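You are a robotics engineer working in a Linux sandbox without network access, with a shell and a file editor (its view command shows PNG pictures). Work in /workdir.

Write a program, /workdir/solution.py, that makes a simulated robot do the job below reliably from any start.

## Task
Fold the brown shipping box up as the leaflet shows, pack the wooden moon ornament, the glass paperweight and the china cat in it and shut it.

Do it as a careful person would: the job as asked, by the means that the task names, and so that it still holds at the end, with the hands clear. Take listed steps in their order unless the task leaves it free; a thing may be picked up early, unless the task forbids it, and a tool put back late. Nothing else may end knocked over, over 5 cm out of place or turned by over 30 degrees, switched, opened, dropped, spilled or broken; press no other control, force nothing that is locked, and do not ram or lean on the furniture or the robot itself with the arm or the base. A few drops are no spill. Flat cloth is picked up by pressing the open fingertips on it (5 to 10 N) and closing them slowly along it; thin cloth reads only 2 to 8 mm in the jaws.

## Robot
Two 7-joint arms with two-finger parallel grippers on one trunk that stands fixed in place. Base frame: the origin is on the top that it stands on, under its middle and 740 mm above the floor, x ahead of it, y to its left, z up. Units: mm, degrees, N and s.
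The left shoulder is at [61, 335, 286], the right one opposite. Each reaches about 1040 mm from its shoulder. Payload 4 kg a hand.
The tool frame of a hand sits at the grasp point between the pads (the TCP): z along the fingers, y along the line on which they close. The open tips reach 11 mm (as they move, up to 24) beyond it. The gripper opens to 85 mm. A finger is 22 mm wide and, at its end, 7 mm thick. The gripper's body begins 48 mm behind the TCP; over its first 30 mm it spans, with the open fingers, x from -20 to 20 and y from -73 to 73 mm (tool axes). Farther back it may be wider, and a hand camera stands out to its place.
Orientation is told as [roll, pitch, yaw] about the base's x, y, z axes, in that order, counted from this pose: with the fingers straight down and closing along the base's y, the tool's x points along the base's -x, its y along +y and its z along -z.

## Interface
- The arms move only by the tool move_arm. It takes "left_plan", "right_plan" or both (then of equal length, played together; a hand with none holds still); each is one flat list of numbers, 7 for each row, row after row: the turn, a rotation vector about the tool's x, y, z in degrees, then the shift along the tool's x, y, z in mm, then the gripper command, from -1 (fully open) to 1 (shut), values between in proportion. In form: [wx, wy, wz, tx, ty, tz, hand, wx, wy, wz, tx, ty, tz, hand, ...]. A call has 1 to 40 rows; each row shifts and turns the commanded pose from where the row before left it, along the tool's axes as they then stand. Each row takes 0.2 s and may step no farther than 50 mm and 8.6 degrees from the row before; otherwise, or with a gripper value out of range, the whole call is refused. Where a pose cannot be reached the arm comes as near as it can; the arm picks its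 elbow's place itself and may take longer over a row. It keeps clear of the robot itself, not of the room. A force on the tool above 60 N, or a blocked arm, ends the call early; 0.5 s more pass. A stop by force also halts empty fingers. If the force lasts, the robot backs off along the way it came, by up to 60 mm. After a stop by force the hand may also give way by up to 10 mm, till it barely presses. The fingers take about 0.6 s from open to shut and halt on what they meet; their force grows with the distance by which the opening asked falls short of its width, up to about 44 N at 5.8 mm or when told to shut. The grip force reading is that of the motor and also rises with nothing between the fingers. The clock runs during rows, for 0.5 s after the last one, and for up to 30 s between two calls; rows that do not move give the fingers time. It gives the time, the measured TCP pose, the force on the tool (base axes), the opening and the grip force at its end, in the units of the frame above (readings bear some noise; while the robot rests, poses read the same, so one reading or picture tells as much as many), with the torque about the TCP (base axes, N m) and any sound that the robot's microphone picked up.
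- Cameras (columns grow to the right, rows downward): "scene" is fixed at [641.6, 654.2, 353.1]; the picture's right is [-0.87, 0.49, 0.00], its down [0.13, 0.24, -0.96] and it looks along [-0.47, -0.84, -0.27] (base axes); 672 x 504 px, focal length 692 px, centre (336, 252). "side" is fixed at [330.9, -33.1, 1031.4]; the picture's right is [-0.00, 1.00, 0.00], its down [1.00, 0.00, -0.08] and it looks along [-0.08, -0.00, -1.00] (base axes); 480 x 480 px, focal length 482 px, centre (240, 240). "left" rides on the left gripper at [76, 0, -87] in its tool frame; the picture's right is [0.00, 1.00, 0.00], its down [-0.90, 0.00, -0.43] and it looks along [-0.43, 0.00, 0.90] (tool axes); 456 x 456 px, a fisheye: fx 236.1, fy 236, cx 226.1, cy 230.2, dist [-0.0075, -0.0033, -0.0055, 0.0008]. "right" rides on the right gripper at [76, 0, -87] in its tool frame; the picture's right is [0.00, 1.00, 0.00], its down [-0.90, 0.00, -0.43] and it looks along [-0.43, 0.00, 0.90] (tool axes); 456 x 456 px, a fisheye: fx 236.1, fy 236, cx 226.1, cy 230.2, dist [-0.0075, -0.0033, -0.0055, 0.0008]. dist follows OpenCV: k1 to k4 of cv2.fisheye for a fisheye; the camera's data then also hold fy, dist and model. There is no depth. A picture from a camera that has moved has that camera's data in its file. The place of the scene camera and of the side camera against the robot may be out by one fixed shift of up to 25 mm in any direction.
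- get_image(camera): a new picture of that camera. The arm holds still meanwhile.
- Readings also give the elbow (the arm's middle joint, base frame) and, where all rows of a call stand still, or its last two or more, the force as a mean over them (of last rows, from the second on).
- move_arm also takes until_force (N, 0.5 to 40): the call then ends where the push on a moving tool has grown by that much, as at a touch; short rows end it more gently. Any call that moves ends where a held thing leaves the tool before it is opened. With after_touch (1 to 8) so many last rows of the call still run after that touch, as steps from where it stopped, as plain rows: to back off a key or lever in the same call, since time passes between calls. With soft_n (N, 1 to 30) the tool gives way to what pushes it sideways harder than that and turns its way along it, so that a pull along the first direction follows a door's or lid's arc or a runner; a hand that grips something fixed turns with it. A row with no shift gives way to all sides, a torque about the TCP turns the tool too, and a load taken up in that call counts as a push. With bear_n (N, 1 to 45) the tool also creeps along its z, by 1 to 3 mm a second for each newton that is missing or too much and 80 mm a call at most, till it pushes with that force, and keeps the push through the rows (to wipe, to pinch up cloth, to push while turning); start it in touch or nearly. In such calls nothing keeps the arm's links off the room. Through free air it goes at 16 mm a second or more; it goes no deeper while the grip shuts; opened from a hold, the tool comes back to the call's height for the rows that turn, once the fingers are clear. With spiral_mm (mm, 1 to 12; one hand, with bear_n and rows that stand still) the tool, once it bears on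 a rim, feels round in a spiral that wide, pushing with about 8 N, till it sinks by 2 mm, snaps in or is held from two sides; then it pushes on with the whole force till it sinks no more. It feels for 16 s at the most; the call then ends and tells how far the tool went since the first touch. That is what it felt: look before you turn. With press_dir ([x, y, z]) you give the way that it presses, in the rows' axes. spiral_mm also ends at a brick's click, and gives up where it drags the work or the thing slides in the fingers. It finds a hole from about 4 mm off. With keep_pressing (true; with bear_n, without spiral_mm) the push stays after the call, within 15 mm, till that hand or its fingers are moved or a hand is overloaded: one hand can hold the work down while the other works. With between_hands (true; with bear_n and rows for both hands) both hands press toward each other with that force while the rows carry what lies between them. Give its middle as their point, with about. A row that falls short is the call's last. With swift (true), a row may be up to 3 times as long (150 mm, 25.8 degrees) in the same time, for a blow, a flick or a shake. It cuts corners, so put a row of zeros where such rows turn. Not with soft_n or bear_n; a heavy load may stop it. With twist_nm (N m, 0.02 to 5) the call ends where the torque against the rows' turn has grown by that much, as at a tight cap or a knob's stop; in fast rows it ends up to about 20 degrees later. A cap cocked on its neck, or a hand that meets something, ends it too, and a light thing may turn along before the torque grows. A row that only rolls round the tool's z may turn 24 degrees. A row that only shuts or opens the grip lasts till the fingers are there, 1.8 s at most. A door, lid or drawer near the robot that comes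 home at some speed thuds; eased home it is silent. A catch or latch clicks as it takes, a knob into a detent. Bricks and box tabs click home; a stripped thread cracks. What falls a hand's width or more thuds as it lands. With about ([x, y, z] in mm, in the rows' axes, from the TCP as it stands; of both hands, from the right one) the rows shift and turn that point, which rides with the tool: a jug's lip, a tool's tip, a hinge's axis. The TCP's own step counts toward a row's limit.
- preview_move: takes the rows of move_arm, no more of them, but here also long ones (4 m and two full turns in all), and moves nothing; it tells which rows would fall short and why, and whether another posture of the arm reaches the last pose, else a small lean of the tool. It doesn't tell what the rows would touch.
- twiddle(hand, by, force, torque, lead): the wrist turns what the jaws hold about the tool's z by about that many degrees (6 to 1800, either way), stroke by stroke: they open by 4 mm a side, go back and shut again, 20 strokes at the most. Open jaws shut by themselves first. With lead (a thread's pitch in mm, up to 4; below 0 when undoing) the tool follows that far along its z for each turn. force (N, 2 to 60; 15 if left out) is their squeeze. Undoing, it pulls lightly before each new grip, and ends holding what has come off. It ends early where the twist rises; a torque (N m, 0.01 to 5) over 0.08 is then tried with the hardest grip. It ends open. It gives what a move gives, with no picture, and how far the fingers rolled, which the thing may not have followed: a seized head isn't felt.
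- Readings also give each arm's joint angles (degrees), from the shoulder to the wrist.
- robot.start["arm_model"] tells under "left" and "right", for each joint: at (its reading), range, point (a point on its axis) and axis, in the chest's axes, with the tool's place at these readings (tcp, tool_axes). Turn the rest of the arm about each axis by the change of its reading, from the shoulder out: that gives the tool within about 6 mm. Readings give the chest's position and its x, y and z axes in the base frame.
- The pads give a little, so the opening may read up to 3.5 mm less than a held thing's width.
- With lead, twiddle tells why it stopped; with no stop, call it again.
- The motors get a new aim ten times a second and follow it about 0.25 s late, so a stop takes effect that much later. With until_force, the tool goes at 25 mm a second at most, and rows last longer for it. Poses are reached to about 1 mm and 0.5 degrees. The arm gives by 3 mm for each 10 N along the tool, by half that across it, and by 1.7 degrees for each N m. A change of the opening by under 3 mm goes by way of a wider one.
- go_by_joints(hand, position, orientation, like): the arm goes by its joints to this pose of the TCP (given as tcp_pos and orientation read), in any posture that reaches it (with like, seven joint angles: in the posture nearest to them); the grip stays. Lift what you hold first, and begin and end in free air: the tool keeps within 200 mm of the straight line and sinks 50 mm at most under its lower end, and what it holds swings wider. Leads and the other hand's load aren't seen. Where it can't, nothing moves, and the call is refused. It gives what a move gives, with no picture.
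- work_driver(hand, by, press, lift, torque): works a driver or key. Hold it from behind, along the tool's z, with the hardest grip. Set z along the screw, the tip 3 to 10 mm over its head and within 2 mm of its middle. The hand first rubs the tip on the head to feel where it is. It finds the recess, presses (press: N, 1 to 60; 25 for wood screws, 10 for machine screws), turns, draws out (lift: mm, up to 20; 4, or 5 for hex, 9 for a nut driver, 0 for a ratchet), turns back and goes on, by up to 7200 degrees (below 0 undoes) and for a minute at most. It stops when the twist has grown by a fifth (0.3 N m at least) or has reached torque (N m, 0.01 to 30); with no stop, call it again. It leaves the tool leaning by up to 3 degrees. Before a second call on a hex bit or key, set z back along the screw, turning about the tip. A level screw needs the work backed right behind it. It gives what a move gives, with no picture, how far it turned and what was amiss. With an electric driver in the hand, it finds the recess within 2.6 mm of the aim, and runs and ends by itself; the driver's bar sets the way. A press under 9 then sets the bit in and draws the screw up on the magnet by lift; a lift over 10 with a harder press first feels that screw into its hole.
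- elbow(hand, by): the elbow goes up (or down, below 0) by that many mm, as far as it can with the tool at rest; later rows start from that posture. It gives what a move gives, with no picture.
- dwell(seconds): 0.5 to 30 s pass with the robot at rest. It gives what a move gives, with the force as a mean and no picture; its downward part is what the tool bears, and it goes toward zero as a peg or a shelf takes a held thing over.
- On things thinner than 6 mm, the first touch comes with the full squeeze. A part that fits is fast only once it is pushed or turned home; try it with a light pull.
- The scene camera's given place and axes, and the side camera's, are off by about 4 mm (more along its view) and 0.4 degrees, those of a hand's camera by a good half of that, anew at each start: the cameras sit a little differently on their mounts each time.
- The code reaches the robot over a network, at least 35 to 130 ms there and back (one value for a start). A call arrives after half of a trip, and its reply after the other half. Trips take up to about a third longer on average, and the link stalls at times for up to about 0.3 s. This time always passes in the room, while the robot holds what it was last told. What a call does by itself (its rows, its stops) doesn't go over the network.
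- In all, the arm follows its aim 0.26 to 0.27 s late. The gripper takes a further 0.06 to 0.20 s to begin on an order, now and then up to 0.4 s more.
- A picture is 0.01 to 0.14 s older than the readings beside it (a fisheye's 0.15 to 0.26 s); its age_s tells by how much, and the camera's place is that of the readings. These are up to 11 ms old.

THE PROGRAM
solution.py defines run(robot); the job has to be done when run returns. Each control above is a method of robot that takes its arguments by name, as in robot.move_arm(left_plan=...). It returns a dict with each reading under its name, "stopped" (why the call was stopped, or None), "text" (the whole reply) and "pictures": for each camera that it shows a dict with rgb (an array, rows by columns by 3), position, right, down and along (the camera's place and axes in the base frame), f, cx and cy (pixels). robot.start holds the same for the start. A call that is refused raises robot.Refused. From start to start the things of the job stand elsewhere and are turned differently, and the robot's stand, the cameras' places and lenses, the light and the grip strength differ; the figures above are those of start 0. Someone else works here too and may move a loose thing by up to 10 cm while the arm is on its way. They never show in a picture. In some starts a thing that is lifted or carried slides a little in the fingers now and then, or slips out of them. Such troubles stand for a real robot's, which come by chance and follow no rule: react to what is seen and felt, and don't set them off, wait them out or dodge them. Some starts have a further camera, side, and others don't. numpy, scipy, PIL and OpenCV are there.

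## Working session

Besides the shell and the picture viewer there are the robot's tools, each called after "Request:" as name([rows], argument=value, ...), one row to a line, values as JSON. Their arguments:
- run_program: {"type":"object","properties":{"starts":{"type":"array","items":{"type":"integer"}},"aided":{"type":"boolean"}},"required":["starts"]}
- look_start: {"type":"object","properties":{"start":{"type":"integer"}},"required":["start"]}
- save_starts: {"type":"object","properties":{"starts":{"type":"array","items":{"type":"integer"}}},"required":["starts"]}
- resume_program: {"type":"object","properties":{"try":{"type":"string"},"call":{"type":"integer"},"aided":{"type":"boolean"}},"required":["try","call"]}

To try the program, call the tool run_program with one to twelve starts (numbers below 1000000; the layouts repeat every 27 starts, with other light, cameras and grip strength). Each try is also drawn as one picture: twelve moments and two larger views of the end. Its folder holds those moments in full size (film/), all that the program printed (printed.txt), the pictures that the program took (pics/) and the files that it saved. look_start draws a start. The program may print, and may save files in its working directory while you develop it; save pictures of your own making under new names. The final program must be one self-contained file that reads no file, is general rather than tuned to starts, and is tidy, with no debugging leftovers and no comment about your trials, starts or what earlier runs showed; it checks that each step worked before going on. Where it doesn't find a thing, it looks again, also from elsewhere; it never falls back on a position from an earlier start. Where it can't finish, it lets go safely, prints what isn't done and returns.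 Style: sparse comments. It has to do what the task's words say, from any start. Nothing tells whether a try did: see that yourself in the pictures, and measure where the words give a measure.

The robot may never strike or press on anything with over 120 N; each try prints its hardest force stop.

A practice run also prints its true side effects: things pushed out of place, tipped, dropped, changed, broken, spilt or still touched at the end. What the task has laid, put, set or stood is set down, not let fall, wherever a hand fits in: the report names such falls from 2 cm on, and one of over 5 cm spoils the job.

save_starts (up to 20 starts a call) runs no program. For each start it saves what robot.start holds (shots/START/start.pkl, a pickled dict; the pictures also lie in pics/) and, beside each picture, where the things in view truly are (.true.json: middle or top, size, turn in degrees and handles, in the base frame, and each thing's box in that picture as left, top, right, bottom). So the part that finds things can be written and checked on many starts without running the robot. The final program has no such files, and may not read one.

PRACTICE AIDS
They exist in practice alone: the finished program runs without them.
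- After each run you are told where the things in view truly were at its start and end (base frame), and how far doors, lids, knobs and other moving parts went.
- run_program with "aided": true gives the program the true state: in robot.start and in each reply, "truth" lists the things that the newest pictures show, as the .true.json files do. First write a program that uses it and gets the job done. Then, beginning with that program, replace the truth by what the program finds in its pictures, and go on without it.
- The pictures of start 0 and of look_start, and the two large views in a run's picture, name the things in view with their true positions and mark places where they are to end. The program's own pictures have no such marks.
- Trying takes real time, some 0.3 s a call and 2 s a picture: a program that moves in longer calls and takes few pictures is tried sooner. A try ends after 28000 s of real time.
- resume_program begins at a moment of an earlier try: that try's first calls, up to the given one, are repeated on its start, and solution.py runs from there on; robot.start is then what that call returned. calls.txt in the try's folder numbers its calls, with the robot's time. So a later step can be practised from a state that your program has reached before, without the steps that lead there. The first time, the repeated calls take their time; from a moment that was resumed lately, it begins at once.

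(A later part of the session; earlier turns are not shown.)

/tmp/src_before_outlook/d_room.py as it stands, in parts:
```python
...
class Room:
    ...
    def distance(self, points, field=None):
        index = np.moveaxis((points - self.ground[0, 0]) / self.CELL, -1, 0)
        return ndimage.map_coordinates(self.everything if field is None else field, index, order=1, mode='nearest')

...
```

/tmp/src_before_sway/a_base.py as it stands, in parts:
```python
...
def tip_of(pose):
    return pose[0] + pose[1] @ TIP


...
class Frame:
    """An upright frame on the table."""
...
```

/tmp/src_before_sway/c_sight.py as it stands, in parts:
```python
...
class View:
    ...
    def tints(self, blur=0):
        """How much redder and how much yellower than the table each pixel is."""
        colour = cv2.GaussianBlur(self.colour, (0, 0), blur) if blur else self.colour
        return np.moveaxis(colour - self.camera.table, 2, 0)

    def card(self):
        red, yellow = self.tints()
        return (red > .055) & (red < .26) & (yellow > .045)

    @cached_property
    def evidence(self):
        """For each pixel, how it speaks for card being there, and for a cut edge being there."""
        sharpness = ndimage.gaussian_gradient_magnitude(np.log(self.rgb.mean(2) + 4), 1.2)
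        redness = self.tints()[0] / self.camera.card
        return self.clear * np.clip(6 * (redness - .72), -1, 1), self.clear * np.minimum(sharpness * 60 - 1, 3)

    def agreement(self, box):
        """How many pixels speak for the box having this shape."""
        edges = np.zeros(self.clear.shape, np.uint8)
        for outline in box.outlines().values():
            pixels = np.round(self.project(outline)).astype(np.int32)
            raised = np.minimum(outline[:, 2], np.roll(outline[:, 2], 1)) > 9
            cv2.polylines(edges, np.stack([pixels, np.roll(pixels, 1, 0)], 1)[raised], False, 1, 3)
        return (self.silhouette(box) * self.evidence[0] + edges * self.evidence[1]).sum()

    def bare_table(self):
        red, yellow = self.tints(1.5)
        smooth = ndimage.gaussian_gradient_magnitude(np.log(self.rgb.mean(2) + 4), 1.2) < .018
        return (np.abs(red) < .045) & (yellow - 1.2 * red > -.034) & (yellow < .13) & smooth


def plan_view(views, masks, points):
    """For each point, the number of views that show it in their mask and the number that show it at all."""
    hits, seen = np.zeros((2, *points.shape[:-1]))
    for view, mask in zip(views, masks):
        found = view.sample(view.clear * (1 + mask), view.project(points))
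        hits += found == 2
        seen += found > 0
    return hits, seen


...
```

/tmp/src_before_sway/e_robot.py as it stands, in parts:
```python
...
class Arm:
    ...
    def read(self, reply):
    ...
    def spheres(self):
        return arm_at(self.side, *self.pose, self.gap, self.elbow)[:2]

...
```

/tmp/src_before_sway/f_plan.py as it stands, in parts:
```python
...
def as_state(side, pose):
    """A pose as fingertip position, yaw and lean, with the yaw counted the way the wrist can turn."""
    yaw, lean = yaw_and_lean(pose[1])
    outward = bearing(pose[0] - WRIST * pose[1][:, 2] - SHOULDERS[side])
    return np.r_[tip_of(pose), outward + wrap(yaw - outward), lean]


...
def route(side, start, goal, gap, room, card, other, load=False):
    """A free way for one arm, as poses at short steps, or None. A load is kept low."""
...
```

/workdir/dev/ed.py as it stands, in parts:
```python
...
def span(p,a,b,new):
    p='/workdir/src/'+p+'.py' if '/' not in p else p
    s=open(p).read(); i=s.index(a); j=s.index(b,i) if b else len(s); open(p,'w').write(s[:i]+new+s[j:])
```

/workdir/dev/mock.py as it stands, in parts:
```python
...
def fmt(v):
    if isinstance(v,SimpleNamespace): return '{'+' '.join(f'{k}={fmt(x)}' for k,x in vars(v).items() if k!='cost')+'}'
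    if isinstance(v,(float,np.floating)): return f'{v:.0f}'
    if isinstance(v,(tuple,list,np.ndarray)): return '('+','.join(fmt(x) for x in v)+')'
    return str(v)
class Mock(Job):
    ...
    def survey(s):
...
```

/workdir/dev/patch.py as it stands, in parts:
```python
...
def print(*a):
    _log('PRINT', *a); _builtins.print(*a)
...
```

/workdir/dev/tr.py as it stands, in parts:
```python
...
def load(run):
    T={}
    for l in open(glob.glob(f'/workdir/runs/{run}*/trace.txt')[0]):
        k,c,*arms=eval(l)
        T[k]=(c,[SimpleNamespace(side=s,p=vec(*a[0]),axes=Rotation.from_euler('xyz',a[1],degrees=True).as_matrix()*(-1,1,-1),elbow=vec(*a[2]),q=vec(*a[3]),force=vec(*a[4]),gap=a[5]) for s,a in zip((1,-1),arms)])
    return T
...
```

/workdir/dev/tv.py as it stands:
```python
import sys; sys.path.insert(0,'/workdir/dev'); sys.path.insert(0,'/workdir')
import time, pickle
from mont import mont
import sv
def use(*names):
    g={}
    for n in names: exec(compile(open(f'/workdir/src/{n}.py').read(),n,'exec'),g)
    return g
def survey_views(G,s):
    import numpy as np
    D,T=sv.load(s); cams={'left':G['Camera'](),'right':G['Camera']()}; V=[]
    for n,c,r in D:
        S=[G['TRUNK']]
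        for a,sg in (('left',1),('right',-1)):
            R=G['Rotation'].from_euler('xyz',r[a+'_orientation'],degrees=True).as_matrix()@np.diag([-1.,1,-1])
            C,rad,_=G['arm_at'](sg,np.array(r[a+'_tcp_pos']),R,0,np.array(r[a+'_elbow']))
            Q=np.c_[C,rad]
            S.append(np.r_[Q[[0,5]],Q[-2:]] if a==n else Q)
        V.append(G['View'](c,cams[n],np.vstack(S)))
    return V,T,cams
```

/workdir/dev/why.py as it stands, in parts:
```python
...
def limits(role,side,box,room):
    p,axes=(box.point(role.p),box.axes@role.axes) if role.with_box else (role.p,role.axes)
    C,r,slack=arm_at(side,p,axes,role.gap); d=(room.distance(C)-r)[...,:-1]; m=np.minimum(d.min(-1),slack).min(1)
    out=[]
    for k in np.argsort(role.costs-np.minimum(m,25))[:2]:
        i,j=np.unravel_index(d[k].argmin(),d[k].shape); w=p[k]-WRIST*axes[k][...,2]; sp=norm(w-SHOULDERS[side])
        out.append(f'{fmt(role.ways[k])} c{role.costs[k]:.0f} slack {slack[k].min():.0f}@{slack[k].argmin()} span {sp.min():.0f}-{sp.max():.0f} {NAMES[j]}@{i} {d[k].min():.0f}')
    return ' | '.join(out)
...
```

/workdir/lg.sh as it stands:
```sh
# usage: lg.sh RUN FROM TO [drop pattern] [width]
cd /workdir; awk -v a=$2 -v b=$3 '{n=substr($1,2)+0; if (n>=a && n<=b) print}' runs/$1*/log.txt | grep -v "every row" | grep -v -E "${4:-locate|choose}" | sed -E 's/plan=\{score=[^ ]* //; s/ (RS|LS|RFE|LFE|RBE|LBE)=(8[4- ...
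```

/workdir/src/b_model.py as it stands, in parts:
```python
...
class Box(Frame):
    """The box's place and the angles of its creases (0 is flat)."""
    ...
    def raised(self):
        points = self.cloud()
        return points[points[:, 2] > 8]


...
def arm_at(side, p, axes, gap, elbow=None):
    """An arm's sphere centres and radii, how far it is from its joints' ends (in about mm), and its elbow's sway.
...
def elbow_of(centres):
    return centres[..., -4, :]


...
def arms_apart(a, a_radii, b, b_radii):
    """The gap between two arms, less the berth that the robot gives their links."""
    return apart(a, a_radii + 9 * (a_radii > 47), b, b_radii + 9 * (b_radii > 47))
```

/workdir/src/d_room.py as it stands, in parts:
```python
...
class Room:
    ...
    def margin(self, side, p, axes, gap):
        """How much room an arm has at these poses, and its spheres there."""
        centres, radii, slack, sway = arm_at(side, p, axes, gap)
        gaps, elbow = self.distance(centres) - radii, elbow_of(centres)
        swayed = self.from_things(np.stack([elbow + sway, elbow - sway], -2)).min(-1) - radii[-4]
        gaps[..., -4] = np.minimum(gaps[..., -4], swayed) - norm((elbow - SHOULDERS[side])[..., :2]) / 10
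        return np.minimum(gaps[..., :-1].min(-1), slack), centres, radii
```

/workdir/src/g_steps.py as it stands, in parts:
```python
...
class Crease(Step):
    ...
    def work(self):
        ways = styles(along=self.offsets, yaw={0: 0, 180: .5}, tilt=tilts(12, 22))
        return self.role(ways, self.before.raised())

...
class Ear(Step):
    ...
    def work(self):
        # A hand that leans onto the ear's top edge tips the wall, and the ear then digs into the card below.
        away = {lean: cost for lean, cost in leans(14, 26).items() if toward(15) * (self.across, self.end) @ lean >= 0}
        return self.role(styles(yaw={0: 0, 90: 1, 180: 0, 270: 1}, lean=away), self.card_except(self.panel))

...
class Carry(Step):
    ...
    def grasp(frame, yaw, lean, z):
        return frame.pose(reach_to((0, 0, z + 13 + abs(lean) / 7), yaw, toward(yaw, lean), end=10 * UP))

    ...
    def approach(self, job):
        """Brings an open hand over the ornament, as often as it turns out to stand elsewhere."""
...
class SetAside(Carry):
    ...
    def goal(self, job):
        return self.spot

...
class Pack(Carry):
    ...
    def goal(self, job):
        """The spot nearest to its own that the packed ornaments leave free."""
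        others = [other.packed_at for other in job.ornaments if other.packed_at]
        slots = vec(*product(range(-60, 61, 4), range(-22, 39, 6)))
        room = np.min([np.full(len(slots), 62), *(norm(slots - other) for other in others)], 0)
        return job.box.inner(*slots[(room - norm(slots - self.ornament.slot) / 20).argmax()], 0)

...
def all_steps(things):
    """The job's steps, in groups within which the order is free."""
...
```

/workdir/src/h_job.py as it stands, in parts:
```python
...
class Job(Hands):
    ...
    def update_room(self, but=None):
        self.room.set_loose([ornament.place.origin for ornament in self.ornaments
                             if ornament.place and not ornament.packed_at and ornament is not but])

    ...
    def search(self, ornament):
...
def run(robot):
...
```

```bash
cd /workdir; cat > dev/rs.py <<'EOF'
"""restores a job offline from a state file"""
from mock import *
import glob
def restore(run,call):
    d=glob.glob(f'/workdir/runs/{run}*')[0]; state=pickle.load(open(f'{d}/state{int(call):03d}.pkl','rb'))
    j=Mock(int(run.split('start')[1])); j.saved=d+'/room.pkl'; j.survey(); j.box=Box(*state['box'][0],state['box'][1])
    for s,a in j.arms.items(): a.aim,a.opening,a.pressing=state['arms'][s]; a.pose=a.aim; a.gap=a.opening; a.elbow=elbow_of(arm_at(s,*a.pose,0)[0])
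    for o,(p,k) in zip(j.ornaments,state['things']): o.place,o.packed_at=p and Frame(*p),k or None
    j.update_room(); groups=all_steps(j.ornaments)
    while not any(s.name==state['step'] for s in groups[0]): groups.pop(0)
    return j,groups
EOF
cd dev; cat > x3.py <<'EOF'
from rs import *
j,groups=restore('082_start127',721); s=groups[0][0]
plan,spot=s.approach(j); arm=j.arms[plan.side]; print(fmt(plan), s.work.limits[-1])
j.update_room(s.ornament); start=s.grasp(spot,0,plan.work.lean,16); goal=s.grasp(s.goal(j),plan.work.yaw,plan.work.lean,65)
for n,p in (('start',start),('goal',goal)):
    m,C,r=j.room.margin(-1,*p,48); d=j.room.distance(C)-r; print(n,as_state(-1,p),m,d.min(),d.argmin(),arm_at(-1,*p,0)[2],j.room.distance(p[0][None]), arms_apart(C,r,*j.arms[1].spheres()))
print('other',tip_of(j.arms[1].aim))
print(route(-1,start,goal,48,j.room,j.box.raised(),j.arms[1].spheres(),True) is not None)
print(route(-1,start,goal,48,j.room,j.box.raised(),j.arms[1].spheres(),False) is not None)
print(route(-1,s.grasp(spot,0,plan.work.lean,85),goal,48,j.room,j.box.raised(),j.arms[1].spheres(),True) is not None)
EOF
python3 x3.py
```

```text
{score=-9 margin=-6 side=-1 work={yaw=0 lean=0} help={spot=1}} [ -6. -10. -18. -18.  -9. -13. -15.  -6. -10. -18. -18.  -9. -13. -15.]
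start [ 119. -603.   15. -225.   -0.   -0.] 0.21875762939453125 -3.7773208618164062 23 10.804950338101293 [48.] 599.6321
goal [454. 173.  64. 110.  -0.  -0.] 54.92516437414939 1.2547836303710938 23 54.92516437414939 [129.] 5.865204
other [340. 290. 330.]
True
True
True
```

```bash
cd /workdir; bash lg.sh 082_start127 30 160 "choose" 210 | sed -E 's/share=[0-9.]* //; s/ help=.*//' | cut -c1-160; python3 - <<'EOF'
import re,glob
for f in sorted(glob.glob('/workdir/runs/07[67]*/log.txt')+glob.glob('/workdir/runs/082*/log.txt')):
    L=open(f).read().split('\n'); out=[]
    for i,l in enumerate(L):
        m=re.search(r'slide place=\S+ stop=\((-?\d+),(-?\d+),(-?\d+)\).*spot=\((-?\d+),(-?\d+)\).*lean=(-?\d+)',l)
        if m:
            n=next((re.search(r'TRUE \[(-?\d+) (-?\d+) (-?[\d.]+)',x) for x in L[i:] if ' locate ' in x),None)
            if n:
                e=[float(n[k])-float(m[k]) for k in (1,2,3)]; e[2]=(e[2]+180)%360-180
                if max(abs(e[0]),abs(e[1]),2*abs(e[2]))>14: out.append(f"{l.split()[0]} {'flat' if m[4]=='0' and m[5]!='-73' else 'pinch'}({m[4]},{m[5]}) l{m[6]} {e[0]:.0f},{e[1]:.0f},{e[2]:.0f}")
    print(f.split('/')[-2][4:],sum(' slide ' in l for l in L),' | '.join(out))
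EOF
```

```text
#30 49s survey box=[106 -170 167.5] front=615 things=([120 -602 50],[24 -693 2],[230 -553 164]) true=((119,-602,14),(27,-689,16),(231,-552,14)) TRUE [107 -170 1
#30 49s options step=right side up least=33.7 now=74 best=(((40,120,167),34)) 
#48 95s locate box=[106 -170 167.5] TRUE [107 -170 167.0]
#49 95s slide place=(40,120,167) stop=(60,-60,167) margin=12.0 side=-1 work={spot=(0,-50) turn=180 lean=30}
#57 107s locate box=[67 -96 170.9] TRUE [68 -96 171.0]
#66 116s locate box=[68 -95 170.9] TRUE [68 -96 171.0]
#67 116s slide place=(40,120,167) stop=(60,-80,171) margin=20.0 side=1 work={spot=(0,50) turn=180 lean=15}
#75 126s locate box=[63 -89 171.2] TRUE [64 -90 171.0]
#79 130s locate box=[63 -89 171.1] TRUE [64 -90 171.0]
#80 130s slide place=(40,120,167) stop=(60,-60,171) margin=20.0 side=1 work={spot=(0,50) turn=180 lean=15}
#88 140s locate box=[61 -74 171.6] TRUE [61 -75 172.0]
#93 147s locate box=[60 -74 171.6] TRUE [61 -75 172.0]
#94 147s slide place=(40,120,167) stop=(60,-40,172) margin=8.2 side=1 work={spot=(0,50) turn=90 lean=0}
#102 157s locate box=[61 -50 171.4] TRUE [62 -51 171.0]
#121 175s locate box=[61 -51 171.3] TRUE [62 -51 171.0]
#122 175s slide place=(40,120,167) stop=(40,120,171) margin=6.9 side=-1 work={spot=(0,-50) turn=180 lean=30}
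#130 188s locate box=[45 69 175.0] TRUE [45 69 175.0]
#134 192s locate box=[45 69 175.1] TRUE [45 69 175.0]
#135 192s slide place=(40,120,167) stop=(40,120,175) margin=20.0 side=-1 work={spot=(0,-50) turn=180 lean=15}
#143 203s locate box=[41 104 175.9] TRUE [41 104 176.0]
#147 206s locate box=[41 104 175.9] TRUE [41 104 176.0]
#148 206s slide place=(40,120,167) stop=(40,120,176) margin=20.0 side=-1 work={spot=(0,-50) turn=180 lean=15}
#156 216s locate box=[40 114 176.1] TRUE [41 114 176.0]
#156 216s plan step=left side up margin=18.2 side=-1 work={along=0 yaw=0 tilt=0}
start64 10 
start68 2 
start69 4 #137 flat(0,0) l15 -8,100,-5
start72 5 #41 flat(0,0) l15 -48,-107,1
start76 5 #584 pinch(-98,0) l0 -39,-74,-52
start78 5 
start79 7 #38 flat(0,50) l0 -23,6,1
start80 4 
start81 4 #29 flat(0,50) l15 -22,-19,1
start82 5 #34 flat(0,50) l0 -15,-8,0
start83 9 
start84 8 #41 flat(0,0) l15 16,10,2
start85 7 
start86 3 #43 flat(0,50) l15 -28,-102,1
start87 7 #35 flat(0,190) l0 2,-95,-1
start88 12 #944 pinch(-96,0) l0 135,30,-80
start89 9 
start90 3 
start91 13 #853 pinch(-98,0) l0 105,42,-74
start92 14 #40 flat(0,50) l0 -18,13,-1
start93 11 #766 pinch(-97,0) l0 71,107,-38 | #788 pinch(-99,0) l0 71,87,-43 | #804 pinch(-99,0) l0 71,87,-43 | #1136 pinch(0,-73) l0 -21,21,90
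start94 5 #39 flat(0,50) l0 13,-16,0
start95 3 
start96 0 
start110 10 
start111 8 #133 flat(0,50) l15 18,2,0
start113 3 #38 flat(0,50) l15 -20,-89,1
start114 6 #35 flat(0,190) l0 3,-88,0
start116 10 
start118 8 
start120 5 
start123 4 
start125 3 
start127 11 #49 flat(0,-50) l30 8,-36,4 | #80 flat(0,50) l15 1,-15,1 | #122 flat(0,-50) l30 5,-51,4 | #135 flat(0,-50) l15 1,-16,1
start129 3 
start131 12 #290 pinch(-97,0) l0 31,102,45
```

```bash
cd /workdir/dev; cat > e.py <<'EOF'
from ed import *
span('c_sight', '    def bare_table(self):', '\n\ndef plan_view', '''    @cached_property
    def beige(self):
        """How much more beige than the table each pixel is, or -1 where it is nothing like the table."""
        red, yellow = self.tints(1.5)
        smooth = ndimage.gaussian_gradient_magnitude(np.log(self.rgb.mean(2) + 4), 1.2) < .018
        return np.where((np.abs(red) < .045) & (yellow < .13) & smooth, yellow - 1.2 * red, -1)
''')
EOF
grep -n "cached_property\|evidence" ../src/c_sight.py ../src/h_job.py; grep -n "bare_table" ../src/*.py *.py | cut -c1-100
```

```text
../src/c_sight.py:72:    @cached_property
../src/c_sight.py:73:    def evidence(self):
../src/c_sight.py:86:        return (self.silhouette(box) * self.evidence[0] + edges * self.evidence[1]).sum()
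../src/c_sight.py:88:    def bare_table(self):
../src/d_room.py:33:    plain, _ = plan_view(views, [view.bare_table() | (view.silhouette(box) > 0) 
../src/d_room.py:72:    patches = ndimage.label(cv2.morphologyEx(view.bare_table().astype(np.uint8) 
e.py:2:span('c_sight', '    def bare_table(self):', '\n\ndef plan_view', '''    @cached_property
t7.py:9:        m=cv2.morphologyEx(v.bare_table().astype(np.uint8),cv2.MORPH_OPEN,disc(4))
```

```bash
cd /workdir; ls; wc -l src/*.py; cat dev/ed.py; cat build.py; cat dev/patch.py
```

```text
build.py
dev
last.sh
layouts.png
lg.sh
m1.png
m2.png
mont.py
pics
res.sh
runs
shots
solution.py
src
start0
xl.sh
xp.sh
   145 src/a_base.py
   177 src/b_model.py
   216 src/c_sight.py
   162 src/d_room.py
   131 src/e_robot.py
   332 src/f_plan.py
   793 src/g_steps.py
   374 src/h_job.py
  2330 total
def sub(p,old,new,cnt=1):
    p='/workdir/src/'+p+'.py' if '/' not in p else p
    s=open(p).read(); assert old in s,(p,old); open(p,'w').write(s.replace(old,new,cnt))
def span(p,a,b,new):
    p='/workdir/src/'+p+'.py' if '/' not in p else p
    s=open(p).read(); i=s.index(a); j=s.index(b,i) if b else len(s); open(p,'w').write(s[:i]+new+s[j:])
"""python3 build.py [dev] -> solution.py"""
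import sys, glob
text = '\n\n'.join(open(f).read().rstrip('\n') + '\n' for f in sorted(glob.glob('/workdir/src/*.py')))
for extra in sys.argv[1:]:
    text += open(f'/workdir/dev/{extra}.py').read()
open('/workdir/solution.py', 'w').write(text)
compile(text, 'solution.py', 'exec')
print(len(text.split('\n')), 'lines')


# ---- development only ----
import pickle as _pickle, time as _time, builtins as _builtins, traceback as _tb
_LOG = open('log.txt', 'a')
_TRACE = open('trace.txt', 'a')
_B = 'brown shipping box'
_SHORT = {'right side':'RS','left side':'LS','right front ear':'RFE','left front ear':'LFE','right back ear':'RBE','left back ear':'LBE','front wall':'FW','wall top':'WT','inner wall':'IW','back wall':'BW','lid':'LID','lid flap':'FL','right lid wing':'RW','left lid wing':'LW'}
_MINE = dict(zip(['side+','side-','front ear+','front ear-','back ear+','back ear-','front','rim','inner','back','lid','flap','wing+','wing-'], _SHORT.values()))
_S = SimpleNamespace(truth={}, calls=0, time=0, looks=0, job=None)
def _take(r):
    t = r.get('truth') or ()
    for x in (t['things'] if isinstance(t, dict) else t): _S.truth[x['name']] = x
def _fmt(v):
    if isinstance(v, Box): return '[%.0f %.0f %.1f' % tuple(v.place) + ''.join(f' {k}={v.angles[n]:.0f}' for n, k in _MINE.items() if abs(v.angles[n]) > .7) + ']'
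    if isinstance(v, Frame): return '[%.0f %.0f %.0f]' % (*v.origin[:2], v.yaw)
    if isinstance(v, SimpleNamespace): return '{' + ' '.join(f'{k}={_fmt(x)}' for k, x in vars(v).items() if k != 'cost') + '}'
    if isinstance(v, (float, np.floating)): return f'{v:.2f}' if abs(v) < 1 else f'{v:.1f}' if abs(v) < 60 else f'{v:.0f}'
    if isinstance(v, (tuple, list, np.ndarray)): return '(' + ','.join(f'{x:.0f}' if isinstance(x, (float, np.floating)) else _fmt(x) for x in v) + ')'
    return str(v)
def _log(*a):
    _LOG.write(f'#{_S.calls} {_S.time:.0f}s ' + ' '.join(map(str, a)) + '\n'); _LOG.flush()
def print(*a):
    _log('PRINT', *a); _builtins.print(*a)
def _true():
    t = _S.truth.get(_B)
    if not t: return ''
    H = {_SHORT[n[19:]]: u['now'] for n, u in _S.truth.items() if n.startswith(_B) and 'now' in u and n[19:] in _SHORT}
    return 'TRUE [%.0f %.0f %.1f' % (*t['centre'][:2], t['yaw']) + (f" tilt={t['tilt']}" if t['tilt'] else '') + ''.join(f' {k}={H[k]:.0f}' for k in _SHORT.values() if abs(H.get(k, 0)) > .7) + ']'
def _note(self, tag, **k):
    extra = ''
    if tag in ('locate', 'tuck', 'roll', 'push', 'rim', 'shut', 'survey', 'upright'): extra = _true()
    if tag == 'sight' and k['name'] in _S.truth: t = _S.truth[k['name']]; extra = f"TRUE {t['centre']} {t['yaw']} {t['tilt']}"
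    _log(tag, *[f'{n}={_fmt(v)}' for n, v in k.items()], extra)
Job.note = _note
_call = Hands.call
def _logged_call(self, control, **a):
    r = _call(self, control, **a)
    _S.job = self; _S.calls += control != 'preview_move' or 1; _S.time = r.get('time_s', _S.time)
    _take(r)
    if 'left_tcp_pos' in r and control != 'get_image':
        _TRACE.write(repr([_S.calls, control] + [[r[f'{n}_{k}'] for k in ('tcp_pos', 'orientation', 'elbow', 'joint angles', 'contact_force', 'finger_gap')] for n in ('left', 'right')]) + '\n'); _TRACE.flush()
    if r.get('stopped') and 'changed by as much' not in r['stopped']: _log('STOP', r['stopped'])
    for l in r['text'].split('\n'):
        if l.startswith('heard') or (re.search('short|reach', l) and not re.search('stopped|every row is in reach', l) and max([m for _, m in shortfalls({'text': l})] or [99]) > 3): _log(control, l[:260])
    return r
Hands.call = _logged_call
_look = Hands.look
def _saved_look(self, *arms):
    views = _look(self, *arms); _S.looks += 1
    pics = [(dict(v.lens, rgb=cv2.imencode('.png', v.lens['rgb'])[1]), [a.name for a in self.arms.values() if a.camera is v.camera][0], v.camera.mount, np.r_[v.camera.table, v.camera.card], np.packbits(v.clear)) for v in views]
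    box = self.box and (self.box.place, self.box.angles)
    _pickle.dump(dict(pics=pics, box=box, truth=dict(_S.truth), call=_S.calls, poses={a.name: a.pose for a in self.arms.values()}), open('look%03d.pkl' % _S.calls, 'wb'))
    return views
Hands.look = _saved_look
def _saved_attempt(step, self):
    state = dict(box=(self.box.place, self.box.angles), step=step.name, clicks=self.clicks, cams={s: (a.camera.mount, np.r_[a.camera.table, a.camera.card]) for s, a in self.arms.items()},
                 things=[(o.place and (*o.place.origin[:2], o.place.yaw), o.packed_at) for o in self.ornaments], arms={s: (a.aim, a.opening, a.pressing) for s, a in self.arms.items()})
    _pickle.dump(state, open('state%03d.pkl' % _S.calls, 'wb'))
    ok = type(step)._attempt(step, self); _log('DONE' if ok else 'FAILED', step.name, _fmt(self.box), _true()); return ok
for _c in (Step, Carry): _c._attempt, _c.attempt = _c.attempt, _saved_attempt
_survey = Job.survey
def _saved_survey(self):
    _survey(self)
    self.note('survey', box=self.box, front=self.room.front, things=[o.place for o in self.ornaments], true=[_S.truth.get(o.name, {}).get('centre', ()) for o in self.ornaments])
    _pickle.dump(dict(things=np.clip(self.room.things / 2 + 20, 0, 255).astype(np.uint8), off=40, rear=self.room.rear, front=self.room.front, box=self.box.place, ornaments=[o.place and (*o.place.origin[:2], o.place.yaw) for o in self.ornaments]), open('room.pkl', 'wb'))
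Job.survey = _saved_survey
_run = run
def run(robot):
    _take(robot.start)
    try: _run(robot)
    except Exception: _log('CRASH', _tb.format_exc()); raise
    _log('END', _true(), 'cpu', round(_time.process_time()))
_all_steps = all_steps
def all_steps(things):
    return _all_steps(things)[:globals().get('GROUPS')]
```

```bash
cd /workdir; cat src/d_room.py
```

```text
# The ornaments

def rounded(length, width, rings):
    return np.array([(*toward(angle, size) * (length / 2, width / 2), z) for z, size in rings for angle in range(0, 360, 20)])


def ornaments():
    """Their hulls, the turns after which they look alike, their spots in the box and their tints against the table's."""
    keys = 'name', 'width', 'hull', 'turns', 'slot', 'tinted'
    return [SimpleNamespace(**dict(zip(keys, values)), place=None, packed_at=None) for values in (
        ('wooden moon ornament', 48, vec(*product((-24, 24), (-24, 24), (0, 28))), 90, (-56, -14),
         lambda red, yellow: (red > .26) & (red < 1.2) & (yellow > .1) & (yellow < .9)),
        ('glass paperweight', 48, rounded(48, 48, ((0, 1), (10, 1), (22, .8), (30, .35))), 10, (56, -14),
         lambda red, yellow: (red > -.7) & (red < -.02) & (yellow < -.2)),
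        ('china cat', 40, rounded(55, 40, ((0, .75), (12, 1), (22, .7), (27, .3))), 180, (0, 32),
         lambda red, yellow: (red > .06) & (red < .24) & (red - yellow > .055) & (yellow > -.08)))]


def disc(radius):
    reach = np.arange(-int(radius), int(radius) + 1)
    return (np.hypot(*np.meshgrid(reach, reach)) <= radius).astype(np.uint8)


def coloured_like(view, ornament):
    return cv2.morphologyEx(ornament.tinted(*view.tints(1)).astype(np.uint8), cv2.MORPH_OPEN, disc(1.5))


def find_ornament(views, ornament, box, allowed=None):
    """The lone patch that is most like the ornament in colour and size: how like, and where it is."""
    cell = 4
    grid = table_grid(cell, 16)
    hits, seen = plan_view(views, [coloured_like(view, ornament) for view in views], grid)
    plain, _ = plan_view(views, [view.bare_table() | (view.silhouette(box) > 0) for view in views], grid)

    def share(count, inner, outer):
        window = disc(outer / cell).astype(np.float32)
        if inner:
            window -= np.pad(disc(inner / cell), int(outer / cell) - int(inner / cell))
        total, whole = (cv2.filter2D(a.astype(np.float32), -1, window) for a in (count, seen))
        return total / np.maximum(whole, .8 * window.sum())

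    score = share(hits, 0, ornament.width / 2) * (.5 + .5 * share(plain, 44, 60)) - share(hits, 36, 48)
    if allowed:
        score[~allowed(grid)] = 0
    i, j = np.unravel_index(score.argmax(), score.shape)
    return score[i, j], Frame(*grid[i, j, :2], 0)


def fit_ornament(views, ornament, place):
    """Refines an ornament's place and turn by its outline. Also returns the share of it that shows its colour."""
    masks = [coloured_like(view, ornament) * view.clear for view in views]

    def overlap(state):
        hull = Frame(*state).point(ornament.hull)
        shapes = [view.fill([cv2.convexHull(view.project(hull).astype(np.float32))[:, 0]]) * view.clear for view in views]
        inside, area = sum(np.count_nonzero(a & b) for a, b in zip(shapes, masks)), sum(map(np.count_nonzero, shapes))
        return inside - .4 * area, inside / max(area, 100)

    state = vec(*place.origin[:2], place.yaw)
    for size in (8, 4, 2, 2, 1, 1):
        state = max((state + vec(x, y, 0) * size for x, y in product((0, -1, 1), repeat=2)), key=overlap)
        turns = range(0, ornament.turns, 10) if size > 2 else (0, -2 * size, 2 * size)
        state = max((state + vec(0, 0, angle) for angle in turns), key=overlap)
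    return overlap(state)[1], Frame(*state[:2], state[2] % ornament.turns)


# The room

def open_ground(view, box):
    """Where a picture shows the table or the flat blank, the size of that patch. Small ones may be gaps in print."""
    blank = cv2.dilate(view.silhouette(box), disc(6))
    patches = ndimage.label(cv2.morphologyEx(view.bare_table().astype(np.uint8) | blank, cv2.MORPH_OPEN, disc(4)))[0]
    return (patches > 0) * np.bincount(patches.ravel())[patches]


class Field:
    """Distances on a grid, laid out so that OpenCV can look up any points."""

    def __init__(self, values, corner, cell):
        self.size, self.corner, self.cell = values.shape, corner.tolist(), cell
        self.sheet = np.float32(np.stack([values[:, :-1], np.diff(values, axis=1)], -1).swapaxes(0, 1).reshape(-1, self.size[2], 2))

    def __call__(self, points):
        rows = np.float32(points).reshape(-1, *points.shape[-2:])
        x, y, z = (np.clip((rows[..., k] - self.corner[k]) / self.cell, 0, self.size[k] - 1.01) for k in range(3))
        found = cv2.remap(self.sheet, z, np.floor(y) * self.size[0] + x, cv2.INTER_LINEAR)
        return (found[..., 0] + found[..., 1] * (y - np.floor(y))).reshape(points.shape[:-1])


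class Room:
    """Where the table ends, and how far any point is from the things on it and from the robot's trunk.

    Until it is mapped, all the room counts as filled to the height of the tallest things.
    """
    CELL, TALLEST, REACH = 10, 270, 500

    def __init__(self):
        self.ground = table_grid(self.CELL, 0)
        self.axes = np.ix_(self.ground[:, 0, 0], self.ground[0, :, 1], np.arange(0., 700, self.CELL))
        self.trunk = self.distances(TRUNK)
        self.things = np.broadcast_to(self.axes[2] - self.TALLEST, self.trunk.shape)
        self.rear = self.front = 0
        self.set_loose([])

    def distances(self, spheres):
        field = np.full([axis.size for axis in self.axes], 999, np.float32)
        for *centre, radius in spheres:
            squares = [np.float32(axis - c) ** 2 for axis, c in zip(self.axes, centre)]
            np.minimum(field, np.sqrt(sum(squares)) - np.float32(radius), field)
        return field

    def set_loose(self, spots):
        things = np.minimum(self.things, self.distances([(x, y, 8, 34) for x, y, _ in spots]))
        self.from_things, self.distance = (Field(values, self.ground[0, 0], self.CELL) for values in (things, np.minimum(things, self.trunk)))

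    def map(self, views, box, spots):
        """Whatever isn't bare table is a thing, as tall as no picture disproves."""
        sizes = [open_ground(view, box) for view in views]
        hits, seen = plan_view(views, [size > 2500 for size in sizes], self.ground)
        bare = (hits > 0) & (hits >= .4 * seen)
        feet = [(vec(20, 0), 105), (vec(-60, 0), 80)] + [(shoulder, 105) for shoulder in SHOULDERS.values()]
        for place, radius in [(spot, 60) for spot in spots] + feet:
            bare |= norm(self.ground[..., :2] - place[:2]) < radius
        specks = ndimage.label(~bare)[0]
        bare |= np.bincount(specks.ravel())[specks] < 14
        patches = ndimage.label(cv2.morphologyEx(bare.astype(np.uint8), cv2.MORPH_OPEN, disc(2)))[0]
        bare = patches == np.bincount(patches[patches > 0]).argmax()
        xs, ys, zs = (axis.ravel() for axis in self.axes)
        rears, fronts = (np.where(bare, sign * xs[:, None], 0).max(0)[np.abs(ys) < 380] for sign in (-1, 1))
        self.rear = -np.median(rears)
        self.front = max(np.median(fronts), np.percentile(fronts, 80) - 30) + self.CELL / 2
        wall_ahead = self.front > self.REACH

        inland = (xs < self.front - 35) & ((xs > self.rear + 35) | ~wall_ahead)
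        blocked, levels = ~bare & inland[:, None], zs[zs <= self.TALLEST]
        clear, _ = plan_view(views, [size > 12000 for size in sizes], self.ground[blocked][:, None] + levels[:, None] * UP)
        solid, top = np.full((2, *bare.shape), -1.)
        solid[blocked] = np.where(clear.cumsum(1) <= (clear[:, :1] > 0), levels, 0).max(1)
        top[blocked] = np.where(clear == 0, levels, 0).max(1)
        heights = np.maximum(solid, ndimage.grey_opening(top, 7))
        # A leaflet's thin top overhangs its stand at both ends and hardly shows edge-on.
        ridge = ndimage.maximum_filter(np.where(heights > 235, heights, -1), (3, 21))
        heights = np.where(ndimage.maximum_filter(heights, 3) > 145, np.maximum(heights, ridge), heights)
        heights[:, ~bare.any(0)] = np.inf
        if wall_ahead:
            heights[xs > self.front + self.CELL] = np.inf
        self.things = ndimage.distance_transform_edt(zs > heights[..., None]).astype(np.float32) * self.CELL
        # The elbows pick their own place, so they need more room from the walls.
        self.things -= np.float32(np.interp(zs, (450, 600), (0, 30)))
        self.set_loose(spots)

    def on_table(self, x):
        """How far this is from the table's nearer edge."""
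        return np.minimum(self.front - x, x - self.rear)

    def margin(self, side, p, axes, gap):
        """How much room an arm has at these poses, and its spheres there."""
        centres, radii, slack, sway = arm_at(side, p, axes, gap)
        gaps, elbow = self.distance(centres) - radii, elbow_of(centres)
        swayed = self.from_things(np.stack([elbow + sway, elbow - sway], -2)).min(-1) - radii[-4]
        gaps[..., -4] = np.minimum(gaps[..., -4], swayed) - norm((elbow - SHOULDERS[side])[..., :2]) / 10
        return np.minimum(gaps[..., :-1].min(-1), slack), centres, radii
```

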